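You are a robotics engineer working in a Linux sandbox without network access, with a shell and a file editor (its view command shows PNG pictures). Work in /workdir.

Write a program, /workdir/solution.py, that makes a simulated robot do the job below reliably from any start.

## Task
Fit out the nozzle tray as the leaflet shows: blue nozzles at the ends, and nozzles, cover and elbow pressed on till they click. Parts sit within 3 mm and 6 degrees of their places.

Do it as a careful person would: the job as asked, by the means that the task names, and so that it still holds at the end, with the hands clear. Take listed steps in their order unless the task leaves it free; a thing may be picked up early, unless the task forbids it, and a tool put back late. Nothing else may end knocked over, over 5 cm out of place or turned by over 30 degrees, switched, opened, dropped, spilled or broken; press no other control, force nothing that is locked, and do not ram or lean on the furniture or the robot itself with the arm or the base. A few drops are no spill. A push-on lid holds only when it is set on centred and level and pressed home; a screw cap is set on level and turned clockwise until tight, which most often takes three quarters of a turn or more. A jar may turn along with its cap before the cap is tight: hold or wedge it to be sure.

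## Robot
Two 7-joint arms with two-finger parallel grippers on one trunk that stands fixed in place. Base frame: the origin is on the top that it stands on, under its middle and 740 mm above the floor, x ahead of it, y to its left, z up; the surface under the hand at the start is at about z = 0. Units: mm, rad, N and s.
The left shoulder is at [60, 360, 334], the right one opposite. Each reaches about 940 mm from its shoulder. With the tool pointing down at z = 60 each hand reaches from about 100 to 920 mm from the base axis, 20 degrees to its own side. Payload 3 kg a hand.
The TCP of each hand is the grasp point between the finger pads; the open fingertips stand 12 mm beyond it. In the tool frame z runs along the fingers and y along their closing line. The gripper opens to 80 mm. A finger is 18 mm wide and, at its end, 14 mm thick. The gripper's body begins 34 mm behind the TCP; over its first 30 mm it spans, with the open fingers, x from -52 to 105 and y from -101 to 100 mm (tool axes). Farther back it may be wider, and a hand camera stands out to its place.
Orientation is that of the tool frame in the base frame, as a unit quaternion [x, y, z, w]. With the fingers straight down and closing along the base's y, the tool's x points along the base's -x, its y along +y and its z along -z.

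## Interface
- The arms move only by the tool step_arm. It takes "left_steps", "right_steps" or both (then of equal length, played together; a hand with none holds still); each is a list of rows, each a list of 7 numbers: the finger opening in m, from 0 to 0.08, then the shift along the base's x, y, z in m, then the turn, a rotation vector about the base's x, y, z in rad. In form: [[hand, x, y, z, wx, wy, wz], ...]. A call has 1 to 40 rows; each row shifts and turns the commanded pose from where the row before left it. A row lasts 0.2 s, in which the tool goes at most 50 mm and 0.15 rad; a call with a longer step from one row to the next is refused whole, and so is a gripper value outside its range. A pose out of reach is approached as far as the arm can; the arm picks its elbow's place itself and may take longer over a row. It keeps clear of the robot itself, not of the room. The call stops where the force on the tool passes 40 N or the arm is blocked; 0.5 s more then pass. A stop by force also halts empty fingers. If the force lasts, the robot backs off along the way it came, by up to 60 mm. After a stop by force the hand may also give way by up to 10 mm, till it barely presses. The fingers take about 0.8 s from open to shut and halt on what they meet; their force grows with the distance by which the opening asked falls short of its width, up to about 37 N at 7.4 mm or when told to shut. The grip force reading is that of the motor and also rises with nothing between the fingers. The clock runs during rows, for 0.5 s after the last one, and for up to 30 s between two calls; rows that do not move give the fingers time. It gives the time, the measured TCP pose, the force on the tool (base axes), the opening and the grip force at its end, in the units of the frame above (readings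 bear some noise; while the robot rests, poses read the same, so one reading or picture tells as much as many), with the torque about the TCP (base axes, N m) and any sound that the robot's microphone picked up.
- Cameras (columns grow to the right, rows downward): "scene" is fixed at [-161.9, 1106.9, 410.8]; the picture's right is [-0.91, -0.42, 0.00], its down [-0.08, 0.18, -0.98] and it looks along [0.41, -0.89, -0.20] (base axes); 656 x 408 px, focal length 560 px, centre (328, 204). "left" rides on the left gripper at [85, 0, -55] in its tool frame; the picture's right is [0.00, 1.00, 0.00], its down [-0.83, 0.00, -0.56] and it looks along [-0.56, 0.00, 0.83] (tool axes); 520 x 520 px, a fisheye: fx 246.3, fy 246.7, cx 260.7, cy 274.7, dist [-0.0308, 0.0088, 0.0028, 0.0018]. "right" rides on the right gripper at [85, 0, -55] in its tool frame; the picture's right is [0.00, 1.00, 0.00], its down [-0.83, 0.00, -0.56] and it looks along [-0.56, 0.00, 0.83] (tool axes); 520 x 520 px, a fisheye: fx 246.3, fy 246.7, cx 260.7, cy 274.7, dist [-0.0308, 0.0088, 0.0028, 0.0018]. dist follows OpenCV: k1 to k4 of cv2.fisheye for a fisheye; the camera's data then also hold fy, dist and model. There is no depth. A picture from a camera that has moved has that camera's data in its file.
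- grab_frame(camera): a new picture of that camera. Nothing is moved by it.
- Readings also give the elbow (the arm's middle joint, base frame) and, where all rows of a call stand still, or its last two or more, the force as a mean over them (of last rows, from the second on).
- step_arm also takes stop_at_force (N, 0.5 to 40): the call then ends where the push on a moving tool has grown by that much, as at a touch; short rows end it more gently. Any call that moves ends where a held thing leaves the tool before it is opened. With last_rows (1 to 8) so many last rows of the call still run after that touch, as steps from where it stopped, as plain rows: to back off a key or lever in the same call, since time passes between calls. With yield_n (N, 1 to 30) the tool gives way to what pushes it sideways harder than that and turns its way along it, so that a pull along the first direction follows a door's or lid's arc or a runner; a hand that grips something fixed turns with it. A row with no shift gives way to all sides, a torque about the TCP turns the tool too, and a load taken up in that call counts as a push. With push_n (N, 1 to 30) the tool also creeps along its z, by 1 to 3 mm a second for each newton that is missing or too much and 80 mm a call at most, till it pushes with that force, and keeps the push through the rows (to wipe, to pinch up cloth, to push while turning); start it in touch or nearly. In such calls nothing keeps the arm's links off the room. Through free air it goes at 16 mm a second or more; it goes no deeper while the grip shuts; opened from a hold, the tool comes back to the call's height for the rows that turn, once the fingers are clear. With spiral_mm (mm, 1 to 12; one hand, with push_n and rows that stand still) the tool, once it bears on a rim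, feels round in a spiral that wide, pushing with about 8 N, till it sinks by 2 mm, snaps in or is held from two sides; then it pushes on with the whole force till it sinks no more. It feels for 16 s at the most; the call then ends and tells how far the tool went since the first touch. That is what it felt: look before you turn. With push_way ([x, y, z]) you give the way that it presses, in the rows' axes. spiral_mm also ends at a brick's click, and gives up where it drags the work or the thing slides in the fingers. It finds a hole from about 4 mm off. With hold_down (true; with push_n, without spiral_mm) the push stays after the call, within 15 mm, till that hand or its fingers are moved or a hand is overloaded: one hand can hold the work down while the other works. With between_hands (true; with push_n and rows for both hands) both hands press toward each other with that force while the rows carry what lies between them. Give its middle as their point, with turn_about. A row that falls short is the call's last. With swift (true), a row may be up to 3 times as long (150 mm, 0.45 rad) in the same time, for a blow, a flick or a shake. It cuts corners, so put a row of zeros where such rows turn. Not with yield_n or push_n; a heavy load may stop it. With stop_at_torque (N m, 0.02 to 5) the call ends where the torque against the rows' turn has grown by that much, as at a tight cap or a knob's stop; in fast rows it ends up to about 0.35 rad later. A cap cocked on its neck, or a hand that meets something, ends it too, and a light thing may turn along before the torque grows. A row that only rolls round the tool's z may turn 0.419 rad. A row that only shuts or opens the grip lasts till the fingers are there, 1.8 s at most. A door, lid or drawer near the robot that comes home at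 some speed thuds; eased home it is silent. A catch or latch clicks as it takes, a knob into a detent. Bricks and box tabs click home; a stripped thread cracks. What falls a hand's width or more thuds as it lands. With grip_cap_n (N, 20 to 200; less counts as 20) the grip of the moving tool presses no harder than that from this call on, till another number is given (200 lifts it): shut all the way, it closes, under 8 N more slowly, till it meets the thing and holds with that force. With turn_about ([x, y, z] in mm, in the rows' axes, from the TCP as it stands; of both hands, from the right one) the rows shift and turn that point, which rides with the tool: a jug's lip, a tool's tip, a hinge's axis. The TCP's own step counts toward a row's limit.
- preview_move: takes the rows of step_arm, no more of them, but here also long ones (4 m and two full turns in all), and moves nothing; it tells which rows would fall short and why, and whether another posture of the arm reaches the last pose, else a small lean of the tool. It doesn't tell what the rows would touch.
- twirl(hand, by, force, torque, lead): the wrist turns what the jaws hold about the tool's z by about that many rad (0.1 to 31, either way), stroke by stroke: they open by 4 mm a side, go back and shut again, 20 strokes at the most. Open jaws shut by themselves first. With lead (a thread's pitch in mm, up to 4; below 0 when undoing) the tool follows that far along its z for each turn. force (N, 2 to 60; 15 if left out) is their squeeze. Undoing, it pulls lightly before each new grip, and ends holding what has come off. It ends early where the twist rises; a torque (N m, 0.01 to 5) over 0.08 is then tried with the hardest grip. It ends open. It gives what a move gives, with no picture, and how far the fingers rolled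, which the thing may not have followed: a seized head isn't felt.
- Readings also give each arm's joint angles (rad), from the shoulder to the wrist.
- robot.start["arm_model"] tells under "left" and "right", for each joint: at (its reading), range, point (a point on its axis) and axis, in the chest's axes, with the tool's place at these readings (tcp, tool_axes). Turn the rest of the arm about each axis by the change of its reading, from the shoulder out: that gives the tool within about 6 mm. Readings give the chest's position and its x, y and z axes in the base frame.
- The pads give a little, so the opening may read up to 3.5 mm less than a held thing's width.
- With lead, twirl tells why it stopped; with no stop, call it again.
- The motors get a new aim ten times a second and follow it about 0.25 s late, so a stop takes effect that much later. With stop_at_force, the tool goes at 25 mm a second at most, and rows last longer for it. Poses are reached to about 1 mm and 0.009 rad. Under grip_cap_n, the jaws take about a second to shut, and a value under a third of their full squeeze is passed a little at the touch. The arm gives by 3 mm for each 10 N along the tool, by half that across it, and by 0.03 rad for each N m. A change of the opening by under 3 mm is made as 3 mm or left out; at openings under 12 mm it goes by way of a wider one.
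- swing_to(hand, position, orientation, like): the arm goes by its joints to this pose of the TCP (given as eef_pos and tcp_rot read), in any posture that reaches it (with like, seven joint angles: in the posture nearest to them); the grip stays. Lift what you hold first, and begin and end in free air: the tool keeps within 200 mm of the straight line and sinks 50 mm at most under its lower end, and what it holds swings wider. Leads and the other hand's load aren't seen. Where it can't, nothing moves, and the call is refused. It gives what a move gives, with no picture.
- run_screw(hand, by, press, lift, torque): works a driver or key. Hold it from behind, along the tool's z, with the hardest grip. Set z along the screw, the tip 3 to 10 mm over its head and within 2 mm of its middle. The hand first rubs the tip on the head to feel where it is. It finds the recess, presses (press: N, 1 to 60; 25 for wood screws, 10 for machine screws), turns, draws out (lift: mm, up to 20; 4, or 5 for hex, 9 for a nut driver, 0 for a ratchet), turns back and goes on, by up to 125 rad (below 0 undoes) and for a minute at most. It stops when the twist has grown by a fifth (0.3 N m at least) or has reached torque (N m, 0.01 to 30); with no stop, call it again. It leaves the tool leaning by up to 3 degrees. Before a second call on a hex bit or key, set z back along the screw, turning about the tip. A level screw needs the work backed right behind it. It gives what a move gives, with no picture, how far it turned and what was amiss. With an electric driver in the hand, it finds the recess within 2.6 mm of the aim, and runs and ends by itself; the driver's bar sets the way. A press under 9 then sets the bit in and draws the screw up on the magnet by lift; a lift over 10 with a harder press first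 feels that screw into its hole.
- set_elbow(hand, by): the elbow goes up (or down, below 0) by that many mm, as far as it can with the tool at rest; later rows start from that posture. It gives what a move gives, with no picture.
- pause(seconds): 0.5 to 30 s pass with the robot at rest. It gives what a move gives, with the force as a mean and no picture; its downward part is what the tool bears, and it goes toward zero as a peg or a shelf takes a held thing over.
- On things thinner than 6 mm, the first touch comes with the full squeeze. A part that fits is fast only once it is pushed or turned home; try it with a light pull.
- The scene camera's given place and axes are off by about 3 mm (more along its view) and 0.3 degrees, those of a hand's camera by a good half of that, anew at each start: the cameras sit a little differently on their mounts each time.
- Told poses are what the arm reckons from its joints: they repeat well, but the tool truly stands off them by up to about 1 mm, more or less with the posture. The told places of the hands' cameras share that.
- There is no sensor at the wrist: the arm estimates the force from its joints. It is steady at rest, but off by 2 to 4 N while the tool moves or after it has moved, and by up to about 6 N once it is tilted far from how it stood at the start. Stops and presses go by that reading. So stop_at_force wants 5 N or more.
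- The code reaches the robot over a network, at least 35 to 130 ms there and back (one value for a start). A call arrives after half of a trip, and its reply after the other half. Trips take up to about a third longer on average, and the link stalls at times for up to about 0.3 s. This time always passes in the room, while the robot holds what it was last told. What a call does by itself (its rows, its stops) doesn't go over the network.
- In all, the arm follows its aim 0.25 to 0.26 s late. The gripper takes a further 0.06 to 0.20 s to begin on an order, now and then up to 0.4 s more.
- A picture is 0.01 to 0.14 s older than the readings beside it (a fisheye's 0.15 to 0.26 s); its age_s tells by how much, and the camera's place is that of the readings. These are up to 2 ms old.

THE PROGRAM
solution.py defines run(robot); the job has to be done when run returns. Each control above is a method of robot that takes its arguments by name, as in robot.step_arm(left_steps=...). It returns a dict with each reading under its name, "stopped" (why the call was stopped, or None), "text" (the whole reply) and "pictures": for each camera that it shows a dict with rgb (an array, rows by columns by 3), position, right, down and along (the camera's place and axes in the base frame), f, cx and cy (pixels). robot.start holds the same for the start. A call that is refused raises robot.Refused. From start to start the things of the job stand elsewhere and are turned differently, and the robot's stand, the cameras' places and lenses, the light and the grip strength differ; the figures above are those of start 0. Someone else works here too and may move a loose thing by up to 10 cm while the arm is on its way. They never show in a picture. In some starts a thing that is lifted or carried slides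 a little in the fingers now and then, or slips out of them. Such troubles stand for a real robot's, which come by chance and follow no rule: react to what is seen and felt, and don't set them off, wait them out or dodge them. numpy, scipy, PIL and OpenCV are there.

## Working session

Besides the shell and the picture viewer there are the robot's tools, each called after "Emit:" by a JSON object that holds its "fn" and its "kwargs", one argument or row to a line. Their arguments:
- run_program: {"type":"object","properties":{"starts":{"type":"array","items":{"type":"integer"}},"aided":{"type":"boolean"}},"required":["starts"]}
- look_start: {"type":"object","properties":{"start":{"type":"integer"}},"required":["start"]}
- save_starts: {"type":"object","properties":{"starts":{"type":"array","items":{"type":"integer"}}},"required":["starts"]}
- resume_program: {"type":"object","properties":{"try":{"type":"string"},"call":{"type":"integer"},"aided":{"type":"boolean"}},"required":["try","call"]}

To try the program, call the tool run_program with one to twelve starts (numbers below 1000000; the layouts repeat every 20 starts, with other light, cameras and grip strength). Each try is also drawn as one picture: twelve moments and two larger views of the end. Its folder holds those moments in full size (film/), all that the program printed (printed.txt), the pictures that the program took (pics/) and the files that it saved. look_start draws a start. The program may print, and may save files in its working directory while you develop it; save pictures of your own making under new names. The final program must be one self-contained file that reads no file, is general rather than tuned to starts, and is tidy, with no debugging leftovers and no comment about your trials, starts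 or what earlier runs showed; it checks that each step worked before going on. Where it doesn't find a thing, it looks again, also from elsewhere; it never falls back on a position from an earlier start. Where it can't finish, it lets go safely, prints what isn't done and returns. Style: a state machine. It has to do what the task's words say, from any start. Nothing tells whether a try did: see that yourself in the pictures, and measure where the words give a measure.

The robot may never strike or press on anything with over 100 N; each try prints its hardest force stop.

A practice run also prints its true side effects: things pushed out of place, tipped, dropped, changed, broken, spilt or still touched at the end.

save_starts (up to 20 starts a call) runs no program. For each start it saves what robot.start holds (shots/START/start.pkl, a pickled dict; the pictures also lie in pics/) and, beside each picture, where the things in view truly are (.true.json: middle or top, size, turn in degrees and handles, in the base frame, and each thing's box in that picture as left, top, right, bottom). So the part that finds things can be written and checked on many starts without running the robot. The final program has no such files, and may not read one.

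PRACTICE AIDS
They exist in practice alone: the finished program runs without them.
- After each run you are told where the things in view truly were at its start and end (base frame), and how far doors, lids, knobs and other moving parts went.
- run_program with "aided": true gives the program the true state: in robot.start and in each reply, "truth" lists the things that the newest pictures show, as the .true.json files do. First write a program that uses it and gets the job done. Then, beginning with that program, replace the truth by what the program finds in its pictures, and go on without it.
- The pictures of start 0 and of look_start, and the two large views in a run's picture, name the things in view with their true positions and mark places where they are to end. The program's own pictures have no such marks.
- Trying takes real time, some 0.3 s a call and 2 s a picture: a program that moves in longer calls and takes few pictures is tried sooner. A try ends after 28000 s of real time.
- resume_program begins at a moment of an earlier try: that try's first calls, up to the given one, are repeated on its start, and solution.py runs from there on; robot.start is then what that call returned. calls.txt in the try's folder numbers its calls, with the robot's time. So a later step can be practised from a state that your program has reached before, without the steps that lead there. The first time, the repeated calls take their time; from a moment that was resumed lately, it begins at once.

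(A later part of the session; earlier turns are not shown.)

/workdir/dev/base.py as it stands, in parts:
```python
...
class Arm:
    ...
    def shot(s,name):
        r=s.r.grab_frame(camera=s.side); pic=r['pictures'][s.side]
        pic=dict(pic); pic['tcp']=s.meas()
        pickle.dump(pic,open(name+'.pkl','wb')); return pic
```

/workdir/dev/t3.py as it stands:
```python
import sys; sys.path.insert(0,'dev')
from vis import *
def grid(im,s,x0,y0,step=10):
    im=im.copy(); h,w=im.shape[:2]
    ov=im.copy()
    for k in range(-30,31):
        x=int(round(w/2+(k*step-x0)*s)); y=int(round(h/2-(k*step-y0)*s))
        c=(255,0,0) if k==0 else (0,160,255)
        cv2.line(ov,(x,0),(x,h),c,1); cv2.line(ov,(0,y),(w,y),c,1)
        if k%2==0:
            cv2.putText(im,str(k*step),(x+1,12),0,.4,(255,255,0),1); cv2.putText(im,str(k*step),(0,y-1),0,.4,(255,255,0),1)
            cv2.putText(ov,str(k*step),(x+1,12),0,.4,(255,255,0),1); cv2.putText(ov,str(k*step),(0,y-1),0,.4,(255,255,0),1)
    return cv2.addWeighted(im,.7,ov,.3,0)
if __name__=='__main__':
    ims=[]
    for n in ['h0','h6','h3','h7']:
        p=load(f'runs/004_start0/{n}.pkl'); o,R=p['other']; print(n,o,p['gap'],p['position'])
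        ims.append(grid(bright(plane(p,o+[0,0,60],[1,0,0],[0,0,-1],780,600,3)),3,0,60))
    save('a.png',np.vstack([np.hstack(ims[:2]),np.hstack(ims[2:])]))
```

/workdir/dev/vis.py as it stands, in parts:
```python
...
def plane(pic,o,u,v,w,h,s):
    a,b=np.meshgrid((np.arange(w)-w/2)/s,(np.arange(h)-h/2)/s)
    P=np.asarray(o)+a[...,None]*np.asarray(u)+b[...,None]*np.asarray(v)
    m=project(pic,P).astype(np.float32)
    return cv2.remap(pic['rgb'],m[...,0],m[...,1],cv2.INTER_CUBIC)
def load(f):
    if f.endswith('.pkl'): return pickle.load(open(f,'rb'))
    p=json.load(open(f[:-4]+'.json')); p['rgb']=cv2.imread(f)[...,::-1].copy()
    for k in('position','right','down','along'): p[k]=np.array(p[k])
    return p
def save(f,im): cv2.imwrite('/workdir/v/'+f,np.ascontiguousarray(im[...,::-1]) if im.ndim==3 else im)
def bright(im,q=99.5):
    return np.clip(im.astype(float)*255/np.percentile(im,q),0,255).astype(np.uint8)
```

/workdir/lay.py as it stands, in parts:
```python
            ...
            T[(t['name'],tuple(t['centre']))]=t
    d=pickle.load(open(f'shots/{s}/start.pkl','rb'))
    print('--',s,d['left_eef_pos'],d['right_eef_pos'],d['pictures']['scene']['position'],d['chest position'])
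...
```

View /workdir/v/a.png

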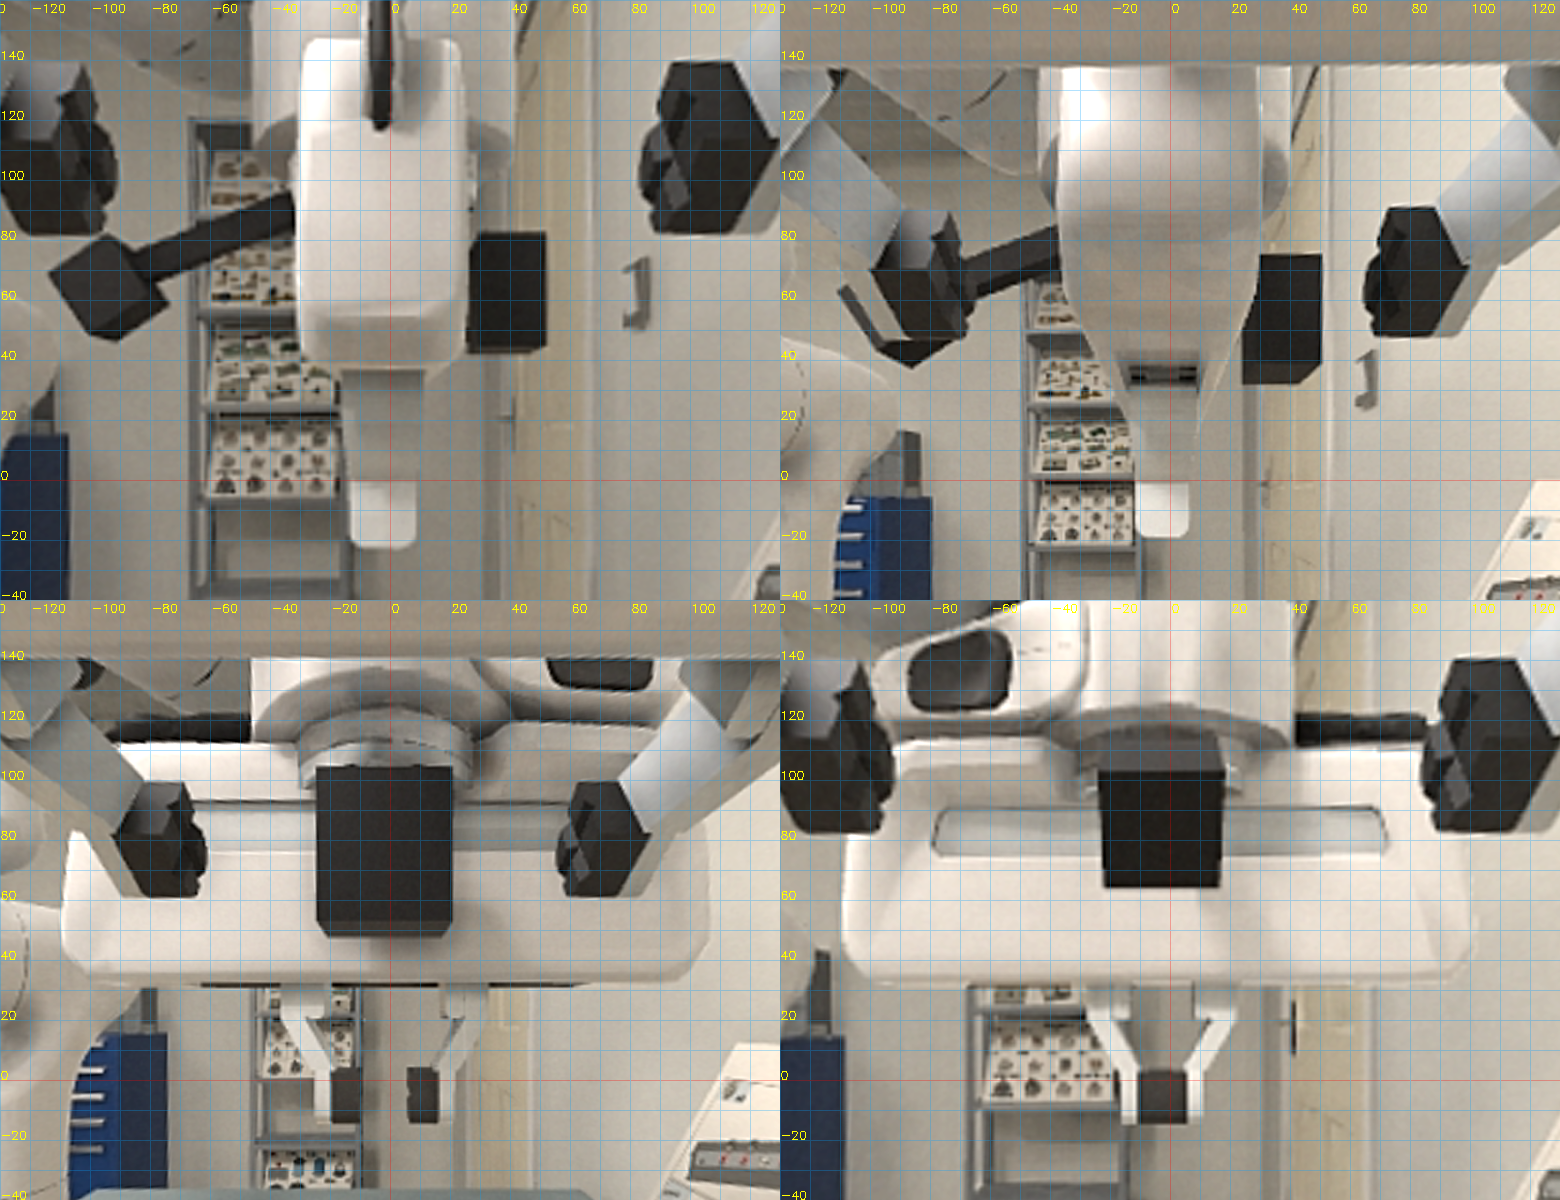

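```bash
cd /workdir; cat > dev/t4.py <<'E'
import sys; sys.path.insert(0,'dev')
from vis import *
ims=[]
for s in range(20):
    d=pickle.load(open(f'shots/{s}/start.pkl','rb'))
    p=d['pictures']['right']
    im=p['rgb'][:260,60:460].copy(); cv2.putText(im,str(s),(5,20),0,.7,(255,255,0),2); ims.append(im)
    print(s,[(c,d['pictures'][c]['f'],d['pictures'][c]['rgb'].shape,d['pictures'][c].get('model')) for c in d['pictures']], p['cx'],p['cy'],p['dist'])
save('a.png',np.vstack([np.hstack(ims[i*4:i*4+4]) for i in range(5)]))
ims=[bright(load(f'runs/004_start0/o{i}.pkl')['rgb'],99.8)[40:400,80:440] for i in range(8)]
up=lambda a:cv2.resize(a,None,fx=1.25,fy=1.25,interpolation=cv2.INTER_CUBIC)
save('b.png',up(np.vstack([np.hstack(ims[0:4]),np.hstack(ims[4:8])])))
E
python3 dev/t4.py
```

```text
0 [('scene', 560.5, (408, 656, 3), None), ('right', 246.3, (520, 520, 3), 'fisheye'), ('left', 246.3, (520, 520, 3), 'fisheye')] 260.7 274.7 [-0.0308  0.0088  0.0028  0.0018]
1 [('scene', 560.5, (408, 656, 3), None), ('right', 246.3, (520, 520, 3), 'fisheye'), ('left', 246.3, (520, 520, 3), 'fisheye')] 260.7 274.7 [-0.0308  0.0088  0.0028  0.0018]
2 [('scene', 517.6, (408, 656, 3), None), ('right', 246.3, (520, 520, 3), 'fisheye'), ('left', 246.3, (520, 520, 3), 'fisheye')] 260.7 274.7 [-0.0308  0.0088  0.0028  0.0018]
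3 [('scene', 560.5, (408, 656, 3), None), ('right', 246.3, (520, 520, 3), 'fisheye'), ('left', 246.3, (520, 520, 3), 'fisheye')] 260.7 274.7 [-0.0308  0.0088  0.0028  0.0018]
4 [('scene', 539.7, (408, 656, 3), None), ('right', 246.3, (520, 520, 3), 'fisheye'), ('left', 246.3, (520, 520, 3), 'fisheye')] 260.7 274.7 [-0.0308  0.0088  0.0028  0.0018]
5 [('scene', 530.7, (408, 656, 3), None), ('right', 246.3, (520, 520, 3), 'fisheye'), ('left', 246.3, (520, 520, 3), 'fisheye')] 260.7 274.7 [-0.0308  0.0088  0.0028  0.0018]
6 [('scene', 560.5, (408, 656, 3), None), ('right', 246.3, (520, 520, 3), 'fisheye'), ('left', 246.3, (520, 520, 3), 'fisheye')] 260.7 274.7 [-0.0308  0.0088  0.0028  0.0018]
7 [('scene', 560.5, (408, 656, 3), None), ('right', 246.3, (520, 520, 3), 'fisheye'), ('left', 246.3, (520, 520, 3), 'fisheye')] 260.7 274.7 [-0.0308  0.0088  0.0028  0.0018]
8 [('scene', 560.5, (408, 656, 3), None), ('right', 246.3, (520, 520, 3), 'fisheye'), ('left', 246.3, (520, 520, 3), 'fisheye')] 260.7 274.7 [-0.0308  0.0088  0.0028  0.0018]
9 [('scene', 560.5, (408, 656, 3), None), ('right', 246.3, (520, 520, 3), 'fisheye'), ('left', 246.3, (520, 520, 3), 'fisheye')] 260.7 274.7 [-0.0308  0.0088  0.0028  0.0018]
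10 [('scene', 560.5, (408, 656, 3), None), ('right', 246.3, (520, 520, 3), 'fisheye'), ('left', 246.3, (520, 520, 3), 'fisheye')] 260.7 274.7 [-0.0308  0.0088  0.0028  0.0018]
11 [('scene', 560.5, (408, 656, 3), None), ('right', 246.3, (520, 520, 3), 'fisheye'), ('left', 246.3, (520, 520, 3), 'fisheye')] 260.7 274.7 [-0.0308  0.0088  0.0028  0.0018]
12 [('scene', 560.5, (408, 656, 3), None), ('right', 246.3, (520, 520, 3), 'fisheye'), ('left', 246.3, (520, 520, 3), 'fisheye')] 260.7 274.7 [-0.0308  0.0088  0.0028  0.0018]
13 [('scene', 560.5, (408, 656, 3), None), ('right', 246.3, (520, 520, 3), 'fisheye'), ('left', 246.3, (520, 520, 3), 'fisheye')] 260.7 274.7 [-0.0308  0.0088  0.0028  0.0018]
14 [('scene', 560.5, (408, 656, 3), None), ('right', 246.3, (520, 520, 3), 'fisheye'), ('left', 246.3, (520, 520, 3), 'fisheye')] 260.7 274.7 [-0.0308  0.0088  0.0028  0.0018]
15 [('scene', 560.5, (408, 656, 3), None), ('right', 246.3, (520, 520, 3), 'fisheye'), ('left', 246.3, (520, 520, 3), 'fisheye')] 260.7 274.7 [-0.0308  0.0088  0.0028  0.0018]
16 [('scene', 556.0, (408, 656, 3), None), ('right', 246.3, (520, 520, 3), 'fisheye'), ('left', 246.3, (520, 520, 3), 'fisheye')] 260.7 274.7 [-0.0308  0.0088  0.0028  0.0018]
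17 [('scene', 533.2, (408, 656, 3), None), ('right', 246.3, (520, 520, 3), 'fisheye'), ('left', 246.3, (520, 520, 3), 'fisheye')] 260.7 274.7 [-0.0308  0.0088  0.0028  0.0018]
18 [('scene', 560.5, (408, 656, 3), None), ('right', 246.3, (520, 520, 3), 'fisheye'), ('left', 246.3, (520, 520, 3), 'fisheye')] 260.7 274.7 [-0.0308  0.0088  0.0028  0.0018]
19 [('scene', 560.5, (408, 656, 3), None), ('right', 246.3, (520, 520, 3), 'fisheye'), ('left', 246.3, (520, 520, 3), 'fisheye')] 260.7 274.7 [-0.0308  0.0088  0.0028  0.0018]
```

View /workdir/v/a.png

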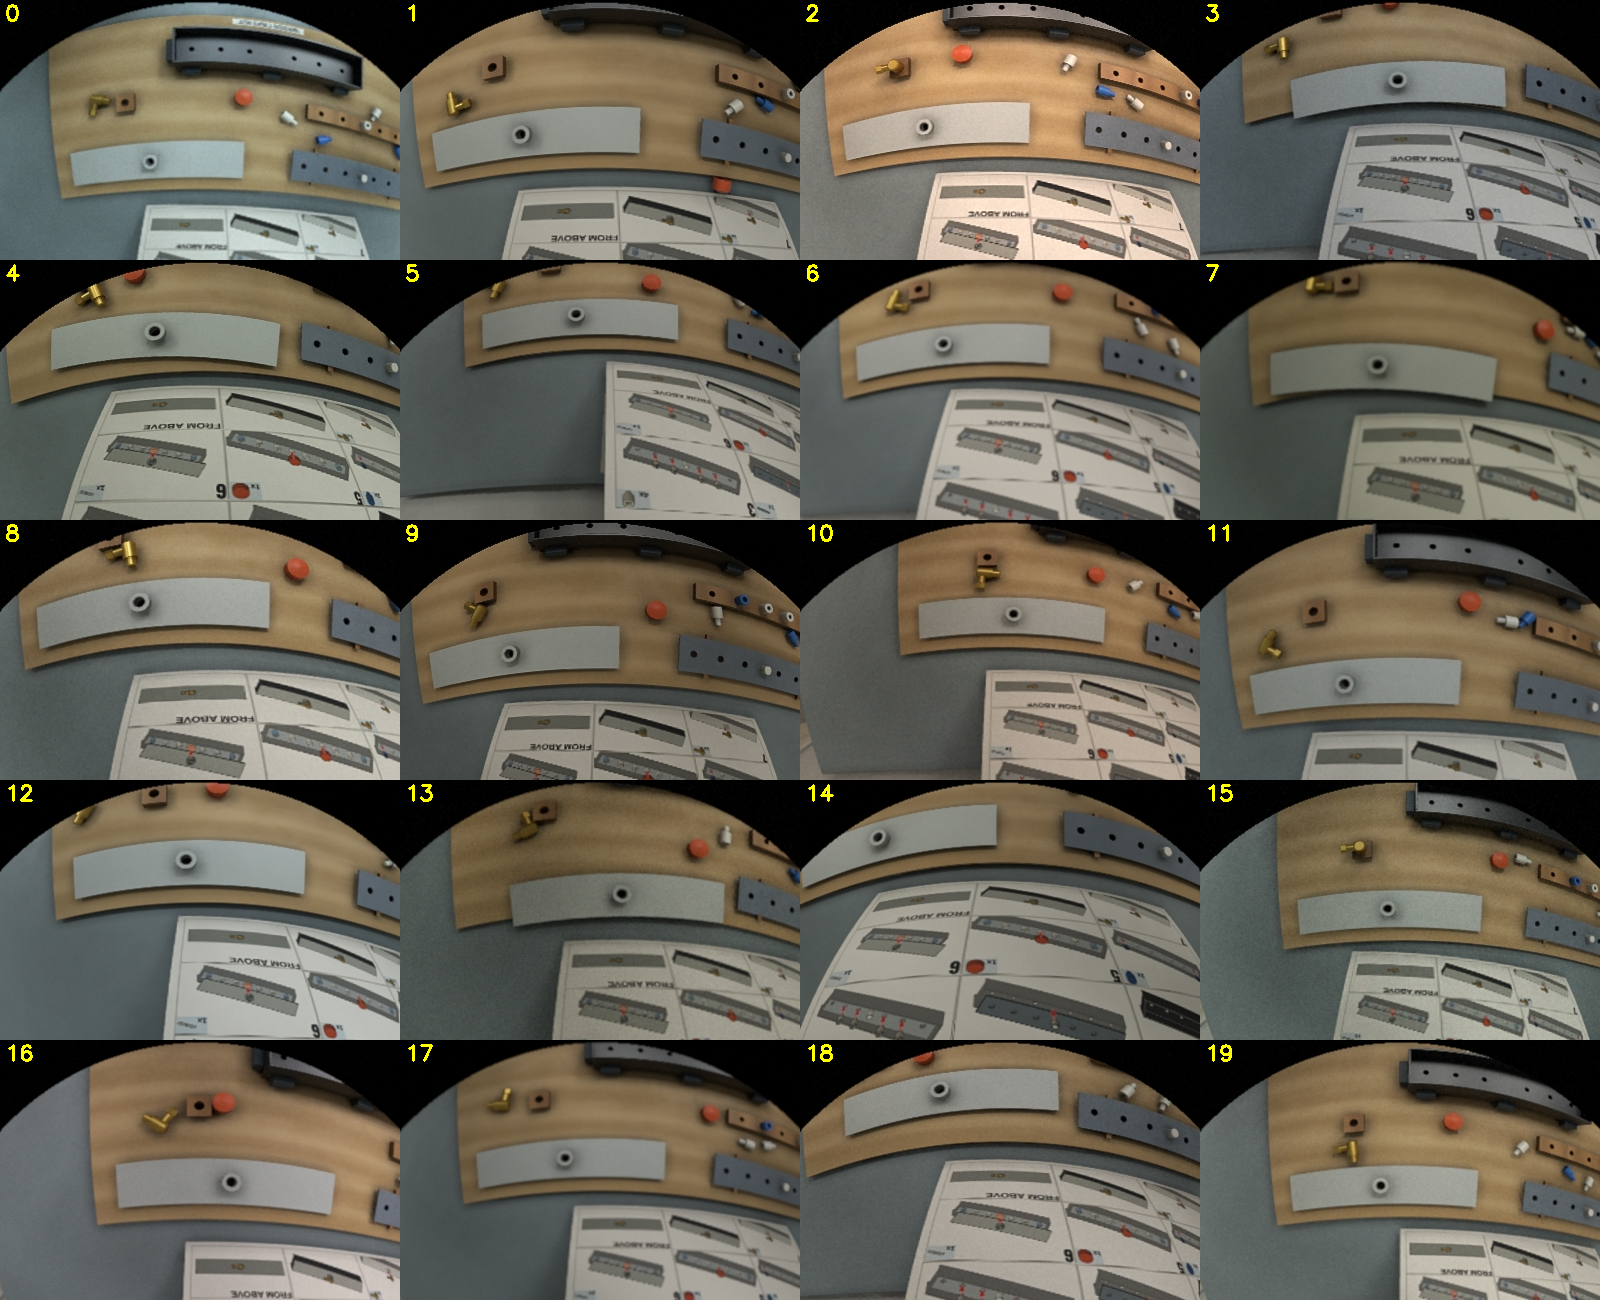

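View /workdir/v/b.png

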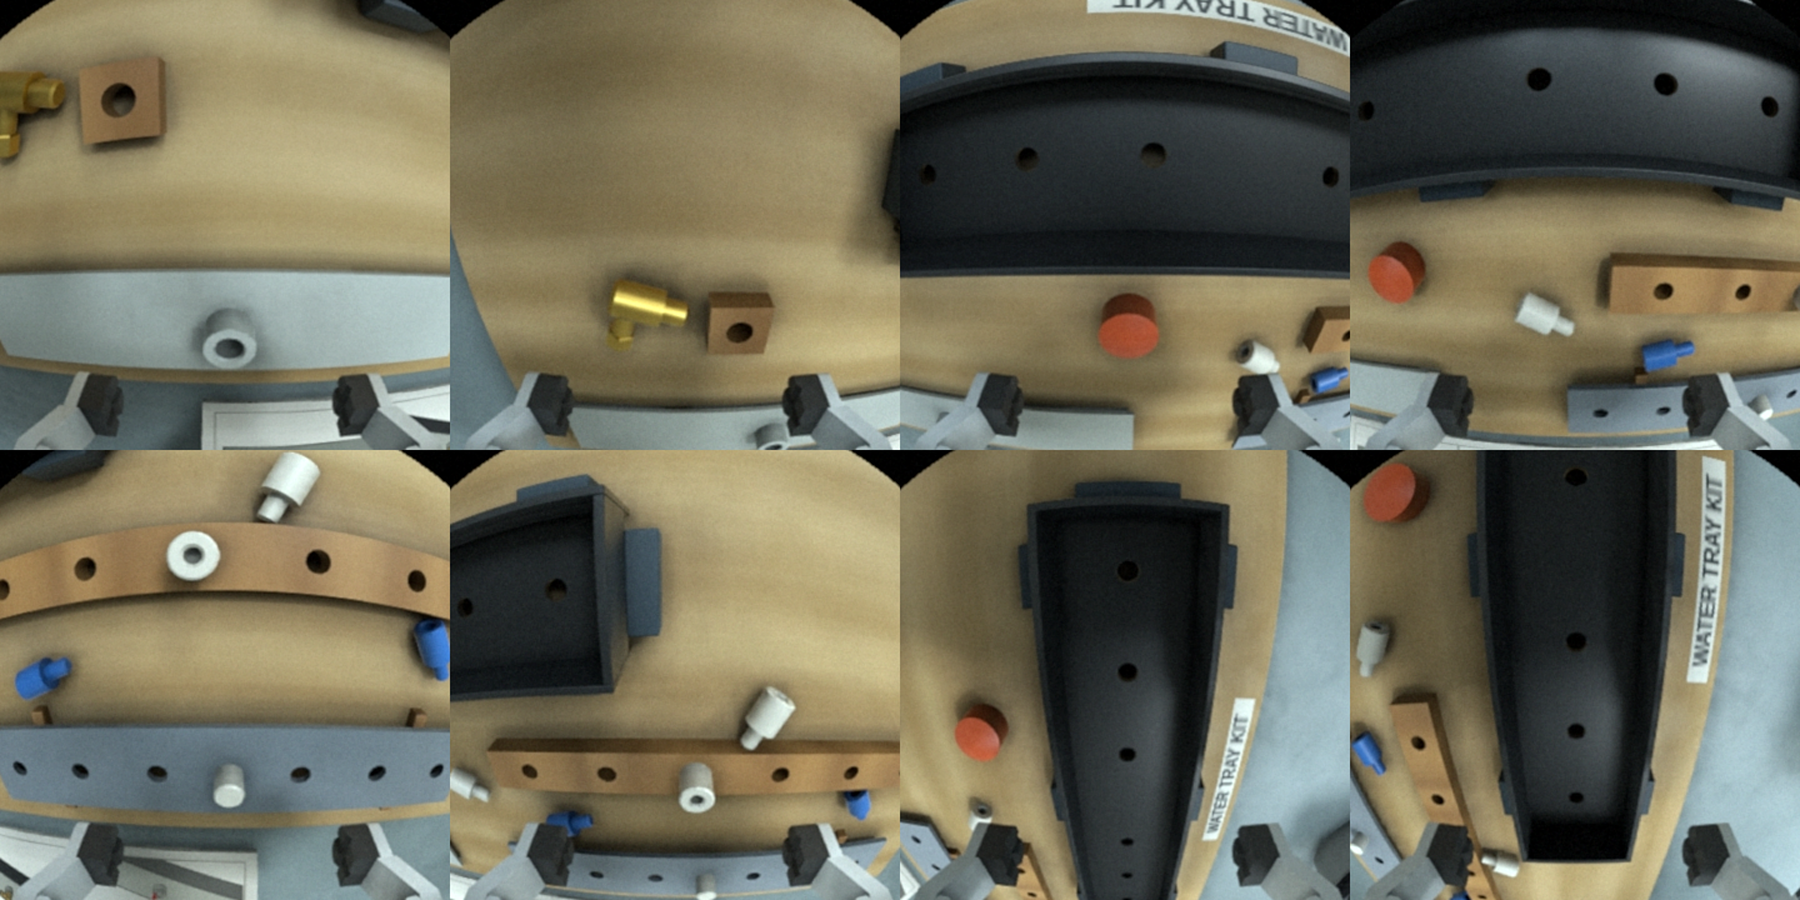

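```bash
cd /workdir; cat > dev/t5.py <<'E'
import sys; sys.path.insert(0,'dev')
from vis import *
from scipy.spatial.transform import Rotation as Rot
ims=[]
for s,c in [(0,'left'),(2,'left'),(8,'left'),(5,'right')]:
    d=pickle.load(open(f'shots/{s}/start.pkl','rb'))
    p=d['pictures'][c]
    im=bright(p['rgb'][320:430,80:200],99.9); im=(255*(im/255.)**.6).astype(np.uint8)
    ims.append(cv2.resize(im,None,fx=4,fy=4,interpolation=cv2.INTER_CUBIC))
for n in ['own16','own0']:
    p=load(f'runs/004_start0/{n}.pkl'); im=bright(p['rgb'][320:430,140:380],99.9); im=(255*(im/255.)**.6).astype(np.uint8)
    ims.append(cv2.resize(im,None,fx=4,fy=4,interpolation=cv2.INTER_CUBIC))
save('a.png',np.vstack([np.hstack(ims[:4]),np.hstack(ims[4:])]))
for s in range(8):
    d=pickle.load(open(f'shots/{s}/start.pkl','rb'))
    for c in ['left','right']:
        p=d['pictures'][c]; R=Rot.from_quat(d[c+'_tcp_rot']).as_matrix()
        print(s,c,(R.T@(p['position']-d[c+'_eef_pos'])).round(1),(R.T@p['along']).round(4),(R.T@p['right']).round(4))
E
python3 dev/t5.py
```

```text
0 left [ 85.7  -0.1 -54.6] [-5.625e-01 -2.000e-04  8.268e-01] [-5.e-04  1.e+00 -1.e-04]
0 right [ 84.7  -1.  -54.9] [-5.638e-01 -4.000e-04  8.259e-01] [3.e-04 1.e+00 7.e-04]
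1 left [ 85.7  -0.2 -54.7] [-5.628e-01 -7.000e-04  8.266e-01] [0.e+00 1.e+00 8.e-04]
1 right [ 85.3  -1.1 -55. ] [-5.634e-01 -5.000e-04  8.262e-01] [-3.e-04  1.e+00  4.e-04]
2 left [ 86.1  -0.1 -54.8] [-0.5634  0.0013  0.8262] [ 1.0e-04  1.0e+00 -1.5e-03]
2 right [ 85.   -1.7 -55.1] [-0.5627  0.0021  0.8265] [ 2.0e-04  1.0e+00 -2.5e-03]
3 left [ 86.2  -0.  -54.4] [-5.621e-01 -8.000e-04  8.270e-01] [-1.9e-03  1.0e+00 -3.0e-04]
3 right [ 84.9  -1.4 -55.1] [-5.622e-01 -3.000e-04  8.270e-01] [-7.e-04  1.e+00 -1.e-04]
4 left [ 84.3  -0.2 -54.7] [-0.5615  0.0016  0.8275] [ 0.0012  1.     -0.0011]
4 right [ 84.9   1.  -55.1] [-0.5614  0.002   0.8275] [ 3.0e-04  1.0e+00 -2.2e-03]
5 left [ 84.8  -0.7 -54.6] [-0.5631 -0.      0.8265] [-0.0016  1.     -0.0011]
5 right [ 84.1   0.3 -55.1] [-0.5633  0.0013  0.8263] [ 0.      1.     -0.0016]
6 left [ 84.8   0.8 -54.5] [-0.5626  0.0011  0.8268] [-0.0014  1.     -0.0023]
6 right [ 86.1   0.6 -55.3] [-0.5629  0.001   0.8265] [-0.0018  1.     -0.0024]
7 left [ 85.7  -0.3 -54.8] [-0.5611  0.      0.8278] [0.e+00 1.e+00 1.e-04]
7 right [ 84.5  -0.9 -55. ] [-0.5613 -0.0009  0.8276] [-1.2e-03  1.0e+00  3.0e-04]
```

View /workdir/v/a.png

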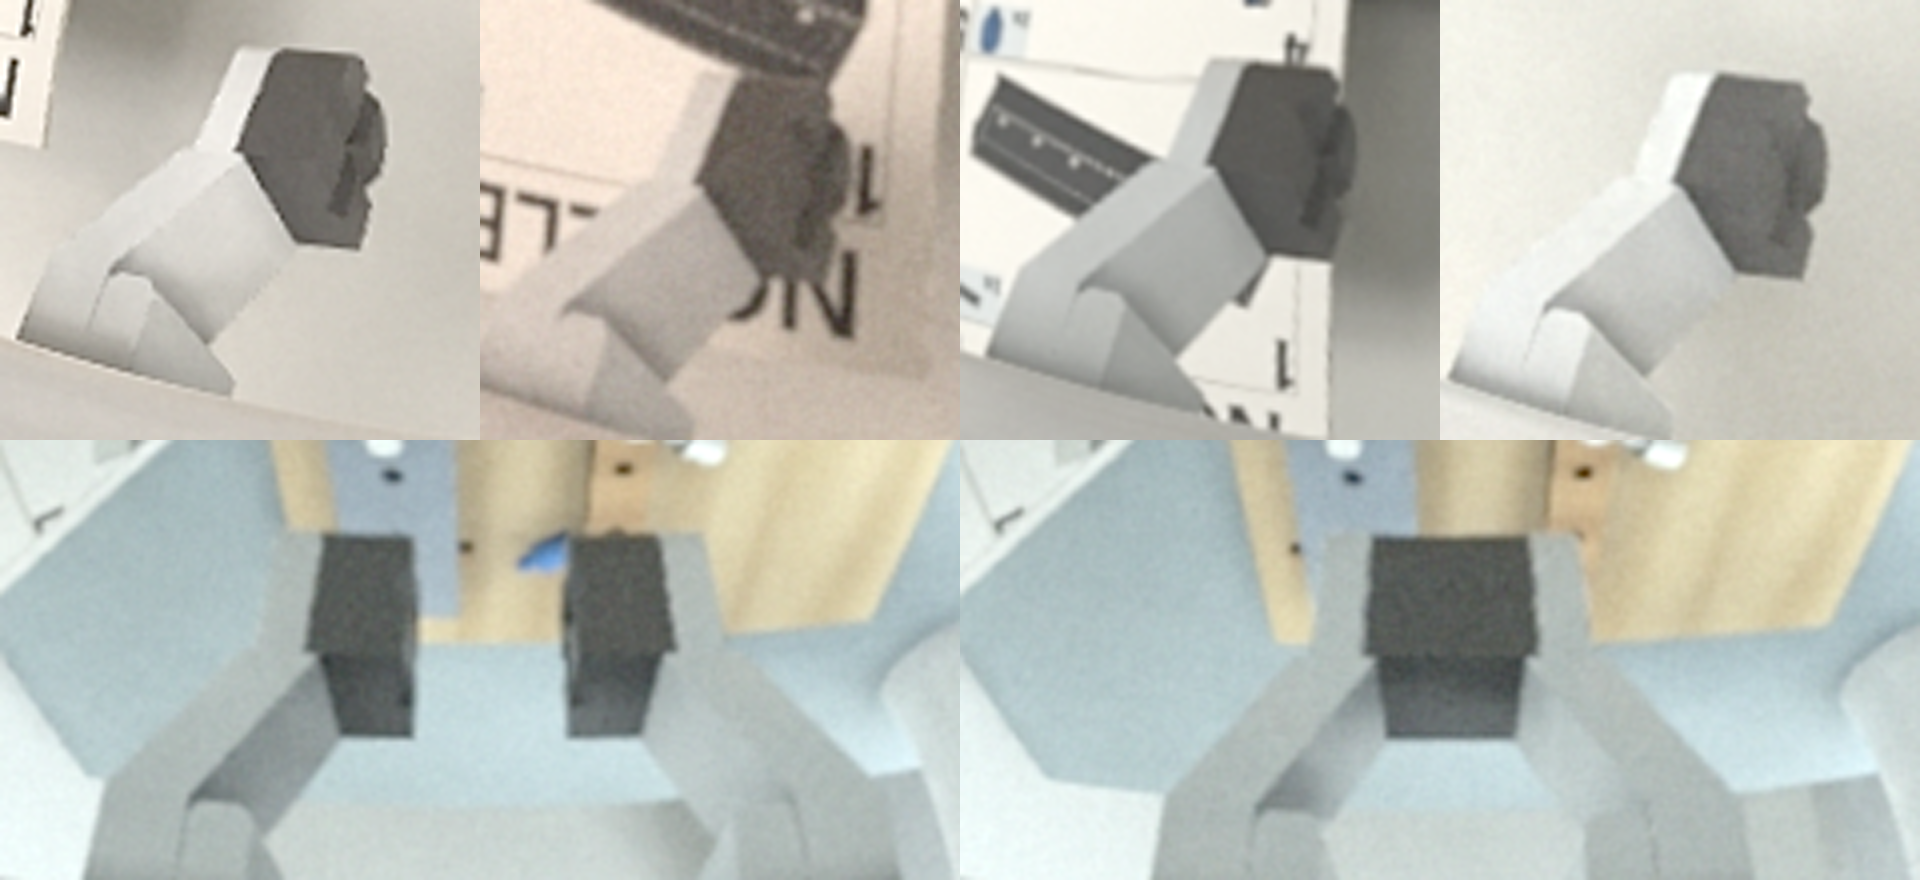

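```bash
cd /workdir; cat > dev/t6.py <<'E'
import sys; sys.path.insert(0,'dev')
from vis import *
import glob
for f in sorted(glob.glob('runs/003_start0/*.pkl'))[5:]+sorted(glob.glob('runs/004_start0/*.pkl')):
    p=load(f); o,R=p['tcp']
    off=R.T@(p['position']-o)
    print(f[5:],o,off.round(1),(R@(off-[85,0,-55])).round(1),(R.T@p['along']).round(4),(R.T@p['right']).round(4))
E
python3 dev/t6.py
```

```text
003_start0/leaf11.pkl [ 601.6 -110.7  199.7] [ 84.7  -1.  -55. ] [ 0.3 -1.   0.1] [-0.5608 -0.0023  0.8279] [-0.0017  1.      0.0016]
003_start0/leaf12.pkl [ 601.1 -245.6  199.3] [ 84.4  -0.6 -54.8] [ 0.6 -0.6  0. ] [-0.5624 -0.0016  0.8268] [-5.0e-04  1.0e+00  1.7e-03]
003_start0/leaf20.pkl [565.9  25.5 150.8] [ 85.2  -1.  -54.8] [-0.1 -1.  -0.2] [-0.5639 -0.0013  0.8259] [-1.1e-03  1.0e+00  8.0e-04]
003_start0/leaf21.pkl [ 565.7 -110.5  150.8] [ 84.6  -0.9 -54.9] [ 0.4 -0.9  0. ] [-0.5628 -0.0025  0.8266] [-0.0019  1.      0.0017]
003_start0/leaf22.pkl [ 565.5 -245.2  151. ] [ 84.8  -0.8 -55.3] [ 0.  -0.8  0.3] [-0.5619 -0.0017  0.8272] [-0.0013  1.      0.0012]
003_start0/top0.pkl [ 363.6 -109.9  245.4] [ 84.9  -1.2 -55.2] [ 0.2 -1.2  0.2] [-0.5632  0.0017  0.8264] [ 5.0e-04  1.0e+00 -1.6e-03]
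003_start0/top1.pkl [ 282.9 -109.4  104.8] [ 84.9  -1.1 -55.3] [ 0.3 -1.1  0.2] [-5.630e-01 -6.000e-04  8.265e-01] [-8.e-04  1.e+00  3.e-04]
003_start0/top2.pkl [ 283.4 -219.7  104.7] [ 85.  -1. -55.] [-0. -1.  0.] [-0.5636 -0.0014  0.826 ] [-8.0e-04  1.0e+00  1.3e-03]
003_start0/top3.pkl [2.83e+02 1.00e-01 1.05e+02] [ 85.1  -1.4 -55.1] [-0.  -1.4  0.1] [-0.5631  0.0009  0.8263] [-0.0011  1.     -0.0019]
003_start0/top4.pkl [ 373.8 -369.9   65. ] [ 85.1  -0.9 -55.3] [ 0.1 -0.9  0.3] [-0.5638 -0.0009  0.8259] [-1.e-04  1.e+00  9.e-04]
003_start0/top5.pkl [ 473.6 -300.5   86. ] [ 85.  -1. -55.] [-0. -1. -0.] [-5.640e-01 -4.000e-04  8.258e-01] [-2.e-04  1.e+00  2.e-04]
003_start0/top6.pkl [ 368.8 -154.    65.7] [ 85.   -1.2 -55.1] [ 0.1 -1.2  0.1] [-5.637e-01 -7.000e-04  8.260e-01] [-3.e-04  1.e+00  6.e-04]
003_start0/top7.pkl [383.8  59.9  65.5] [ 84.7  -1.2 -55.1] [ 0.4 -1.2 -0. ] [-5.647e-01  2.000e-04  8.253e-01] [4.e-04 1.e+00 1.e-04]
003_start0/top8.pkl [453.9  79.4  85.6] [ 85.   -0.8 -55.3] [ 0.2 -0.8  0.3] [-0.5633 -0.001   0.8263] [-9.e-04  1.e+00  6.e-04]
003_start0/top9.pkl [384.2 199.3  65.3] [ 85.2  -1.1 -54.6] [-0.3 -1.1 -0.2] [-0.5638  0.0013  0.8259] [-3.0e-04  1.0e+00 -1.8e-03]
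004_start0/h0.pkl [399.4  36.6 319.9] [ 85.3  -0.6 -54.4] [-0.6 -0.4 -0.6] [-0.5632 -0.001   0.8264] [-1.9e-03  1.0e+00 -2.0e-04]
004_start0/h1.pkl [399.4  36.6 319.9] [ 85.8  -0.7 -54.6] [-0.7  0.1 -0.9] [-0.564   0.      0.8258] [-9.e-04  1.e+00 -6.e-04]
004_start0/h2.pkl [399.5 -43.2 319.6] [ 85.3  -0.5 -54.6] [-0.5 -0.1 -0.4] [-0.563  -0.0016  0.8264] [-1.9e-03  1.0e+00  7.0e-04]
004_start0/h3.pkl [399.5 -43.2 319.6] [ 85.3  -0.6 -54.4] [-0.6 -0.3 -0.5] [-0.5635 -0.0011  0.8261] [-1.8e-03  1.0e+00  2.0e-04]
004_start0/h4.pkl [400.4 -79.6 301.4] [ 85.   -0.8 -54.5] [-0.8 -0.4 -0.3] [-0.5617 -0.002   0.8274] [-0.0011  1.      0.0017]
004_start0/h5.pkl [400.4 -79.6 301.4] [ 85.4  -0.9 -55.1] [-0.9  0.3 -0.3] [-0.553   0.0015  0.8332] [ 4.0e-04  1.0e+00 -1.5e-03]
004_start0/h6.pkl [402.  -26.1 299.3] [ 85.   -0.8 -54.3] [-0.8 -0.6 -0.4] [-5.635e-01  5.000e-04  8.261e-01] [-0.0021  1.     -0.002 ]
004_start0/h7.pkl [399.4  36.6 319.8] [ 85.3  -0.2 -55.2] [-0.2  0.4 -0.1] [-0.5612 -0.0025  0.8277] [-4.0e-04  1.0e+00  2.7e-03]
004_start0/o0.pkl [ 430.4 -300.6   80.1] [ 84.6  -0.8 -55.1] [ 0.4 -0.8  0.1] [-0.5636 -0.0012  0.8261] [-8.e-04  1.e+00  1.e-03]
004_start0/o1.pkl [ 325.7 -369.7   80. ] [ 85.3  -1.1 -55.1] [-0.3 -1.1  0.1] [-5.633e-01 -1.000e-04  8.262e-01] [-1.2e-03  1.0e+00 -7.0e-04]
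004_start0/o2.pkl [ 322.2 -154.5   79.8] [ 84.9  -0.5 -55. ] [ 0.1 -0.5  0. ] [-0.5645 -0.0014  0.8255] [-1.3e-03  1.0e+00  9.0e-04]
004_start0/o3.pkl [350.2 -60.7  85. ] [ 84.9  -1.  -55.4] [ 0.1 -1.   0.4] [-5.631e-01  3.000e-04  8.264e-01] [-9.e-04  1.e+00 -1.e-03]
004_start0/o4.pkl [430.3  79.9  85.4] [ 84.8  -1.1 -55. ] [ 0.2 -1.1 -0. ] [-5.635e-01 -2.000e-04  8.261e-01] [-7.e-04  1.e+00 -3.e-04]
004_start0/o5.pkl [330.3  59.6  84.9] [ 84.9  -1.  -54.9] [ 0.1 -1.  -0.1] [-0.5639 -0.0009  0.8259] [-1.6e-03  1.0e+00  1.0e-04]
004_start0/o6.pkl [ 250.2 -150.8   99.9] [ 86.2  -0.2 -55.6] [ 0.2 -1.2  0.6] [-0.562  -0.001   0.8271] [-1.4e-03  1.0e+00  2.0e-04]
004_start0/o7.pkl [250.1 -20.8  99.5] [ 86.   -0.4 -55. ] [ 0.4 -1.   0. ] [-0.5638 -0.0017  0.8259] [4.0e-04 1.0e+00 2.2e-03]
004_start0/own0.pkl [ 399.7 -112.9  258.1] [ 86.1  -0.3 -54.9] [ 0.3 -1.1 -0.2] [-0.5621 -0.0019  0.827 ] [-0.001   1.      0.0017]
004_start0/own16.pkl [ 399.7 -110.   259.8] [ 89.8  -0.1 -50.8] [ 0.1 -4.8 -4.2] [-0.5761  0.0011  0.8174] [-0.0047  1.     -0.0046]
```

```bash
cd /workdir; cat > dev/t7.py <<'E'
import sys; sys.path.insert(0,'dev')
from vis import *
from t3 import grid
def top(n,x,y,z,w,h,s,gam=.7):
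    p=load(n); im=bright(plane(p,[x,y,z],[0,-1,0],[-1,0,0],w,h,s),99.9); im=(255*(im/255.)**gam).astype(np.uint8)
    return grid(im,s,0,0)
r='runs/003_start0/'
a=top(r+'top1.pkl',250,-110,58,1600,400,4.5,.5)
b=top(r+'top7.pkl',340,90,25,1600,260,4.5)
c=top(r+'top8.pkl',440,80,23,1600,400,4.5)
d=np.hstack([top(r+'top4.pkl',335,-372,21,700,440,8),top(r+'top5.pkl',440,-300,37,400,440,8),top(r+'top7.pkl',312,99,20,500,440,8)])
save('a.png',np.vstack([a,b,c,d]))
E
python3 dev/t7.py
```

```text
(no output)
```

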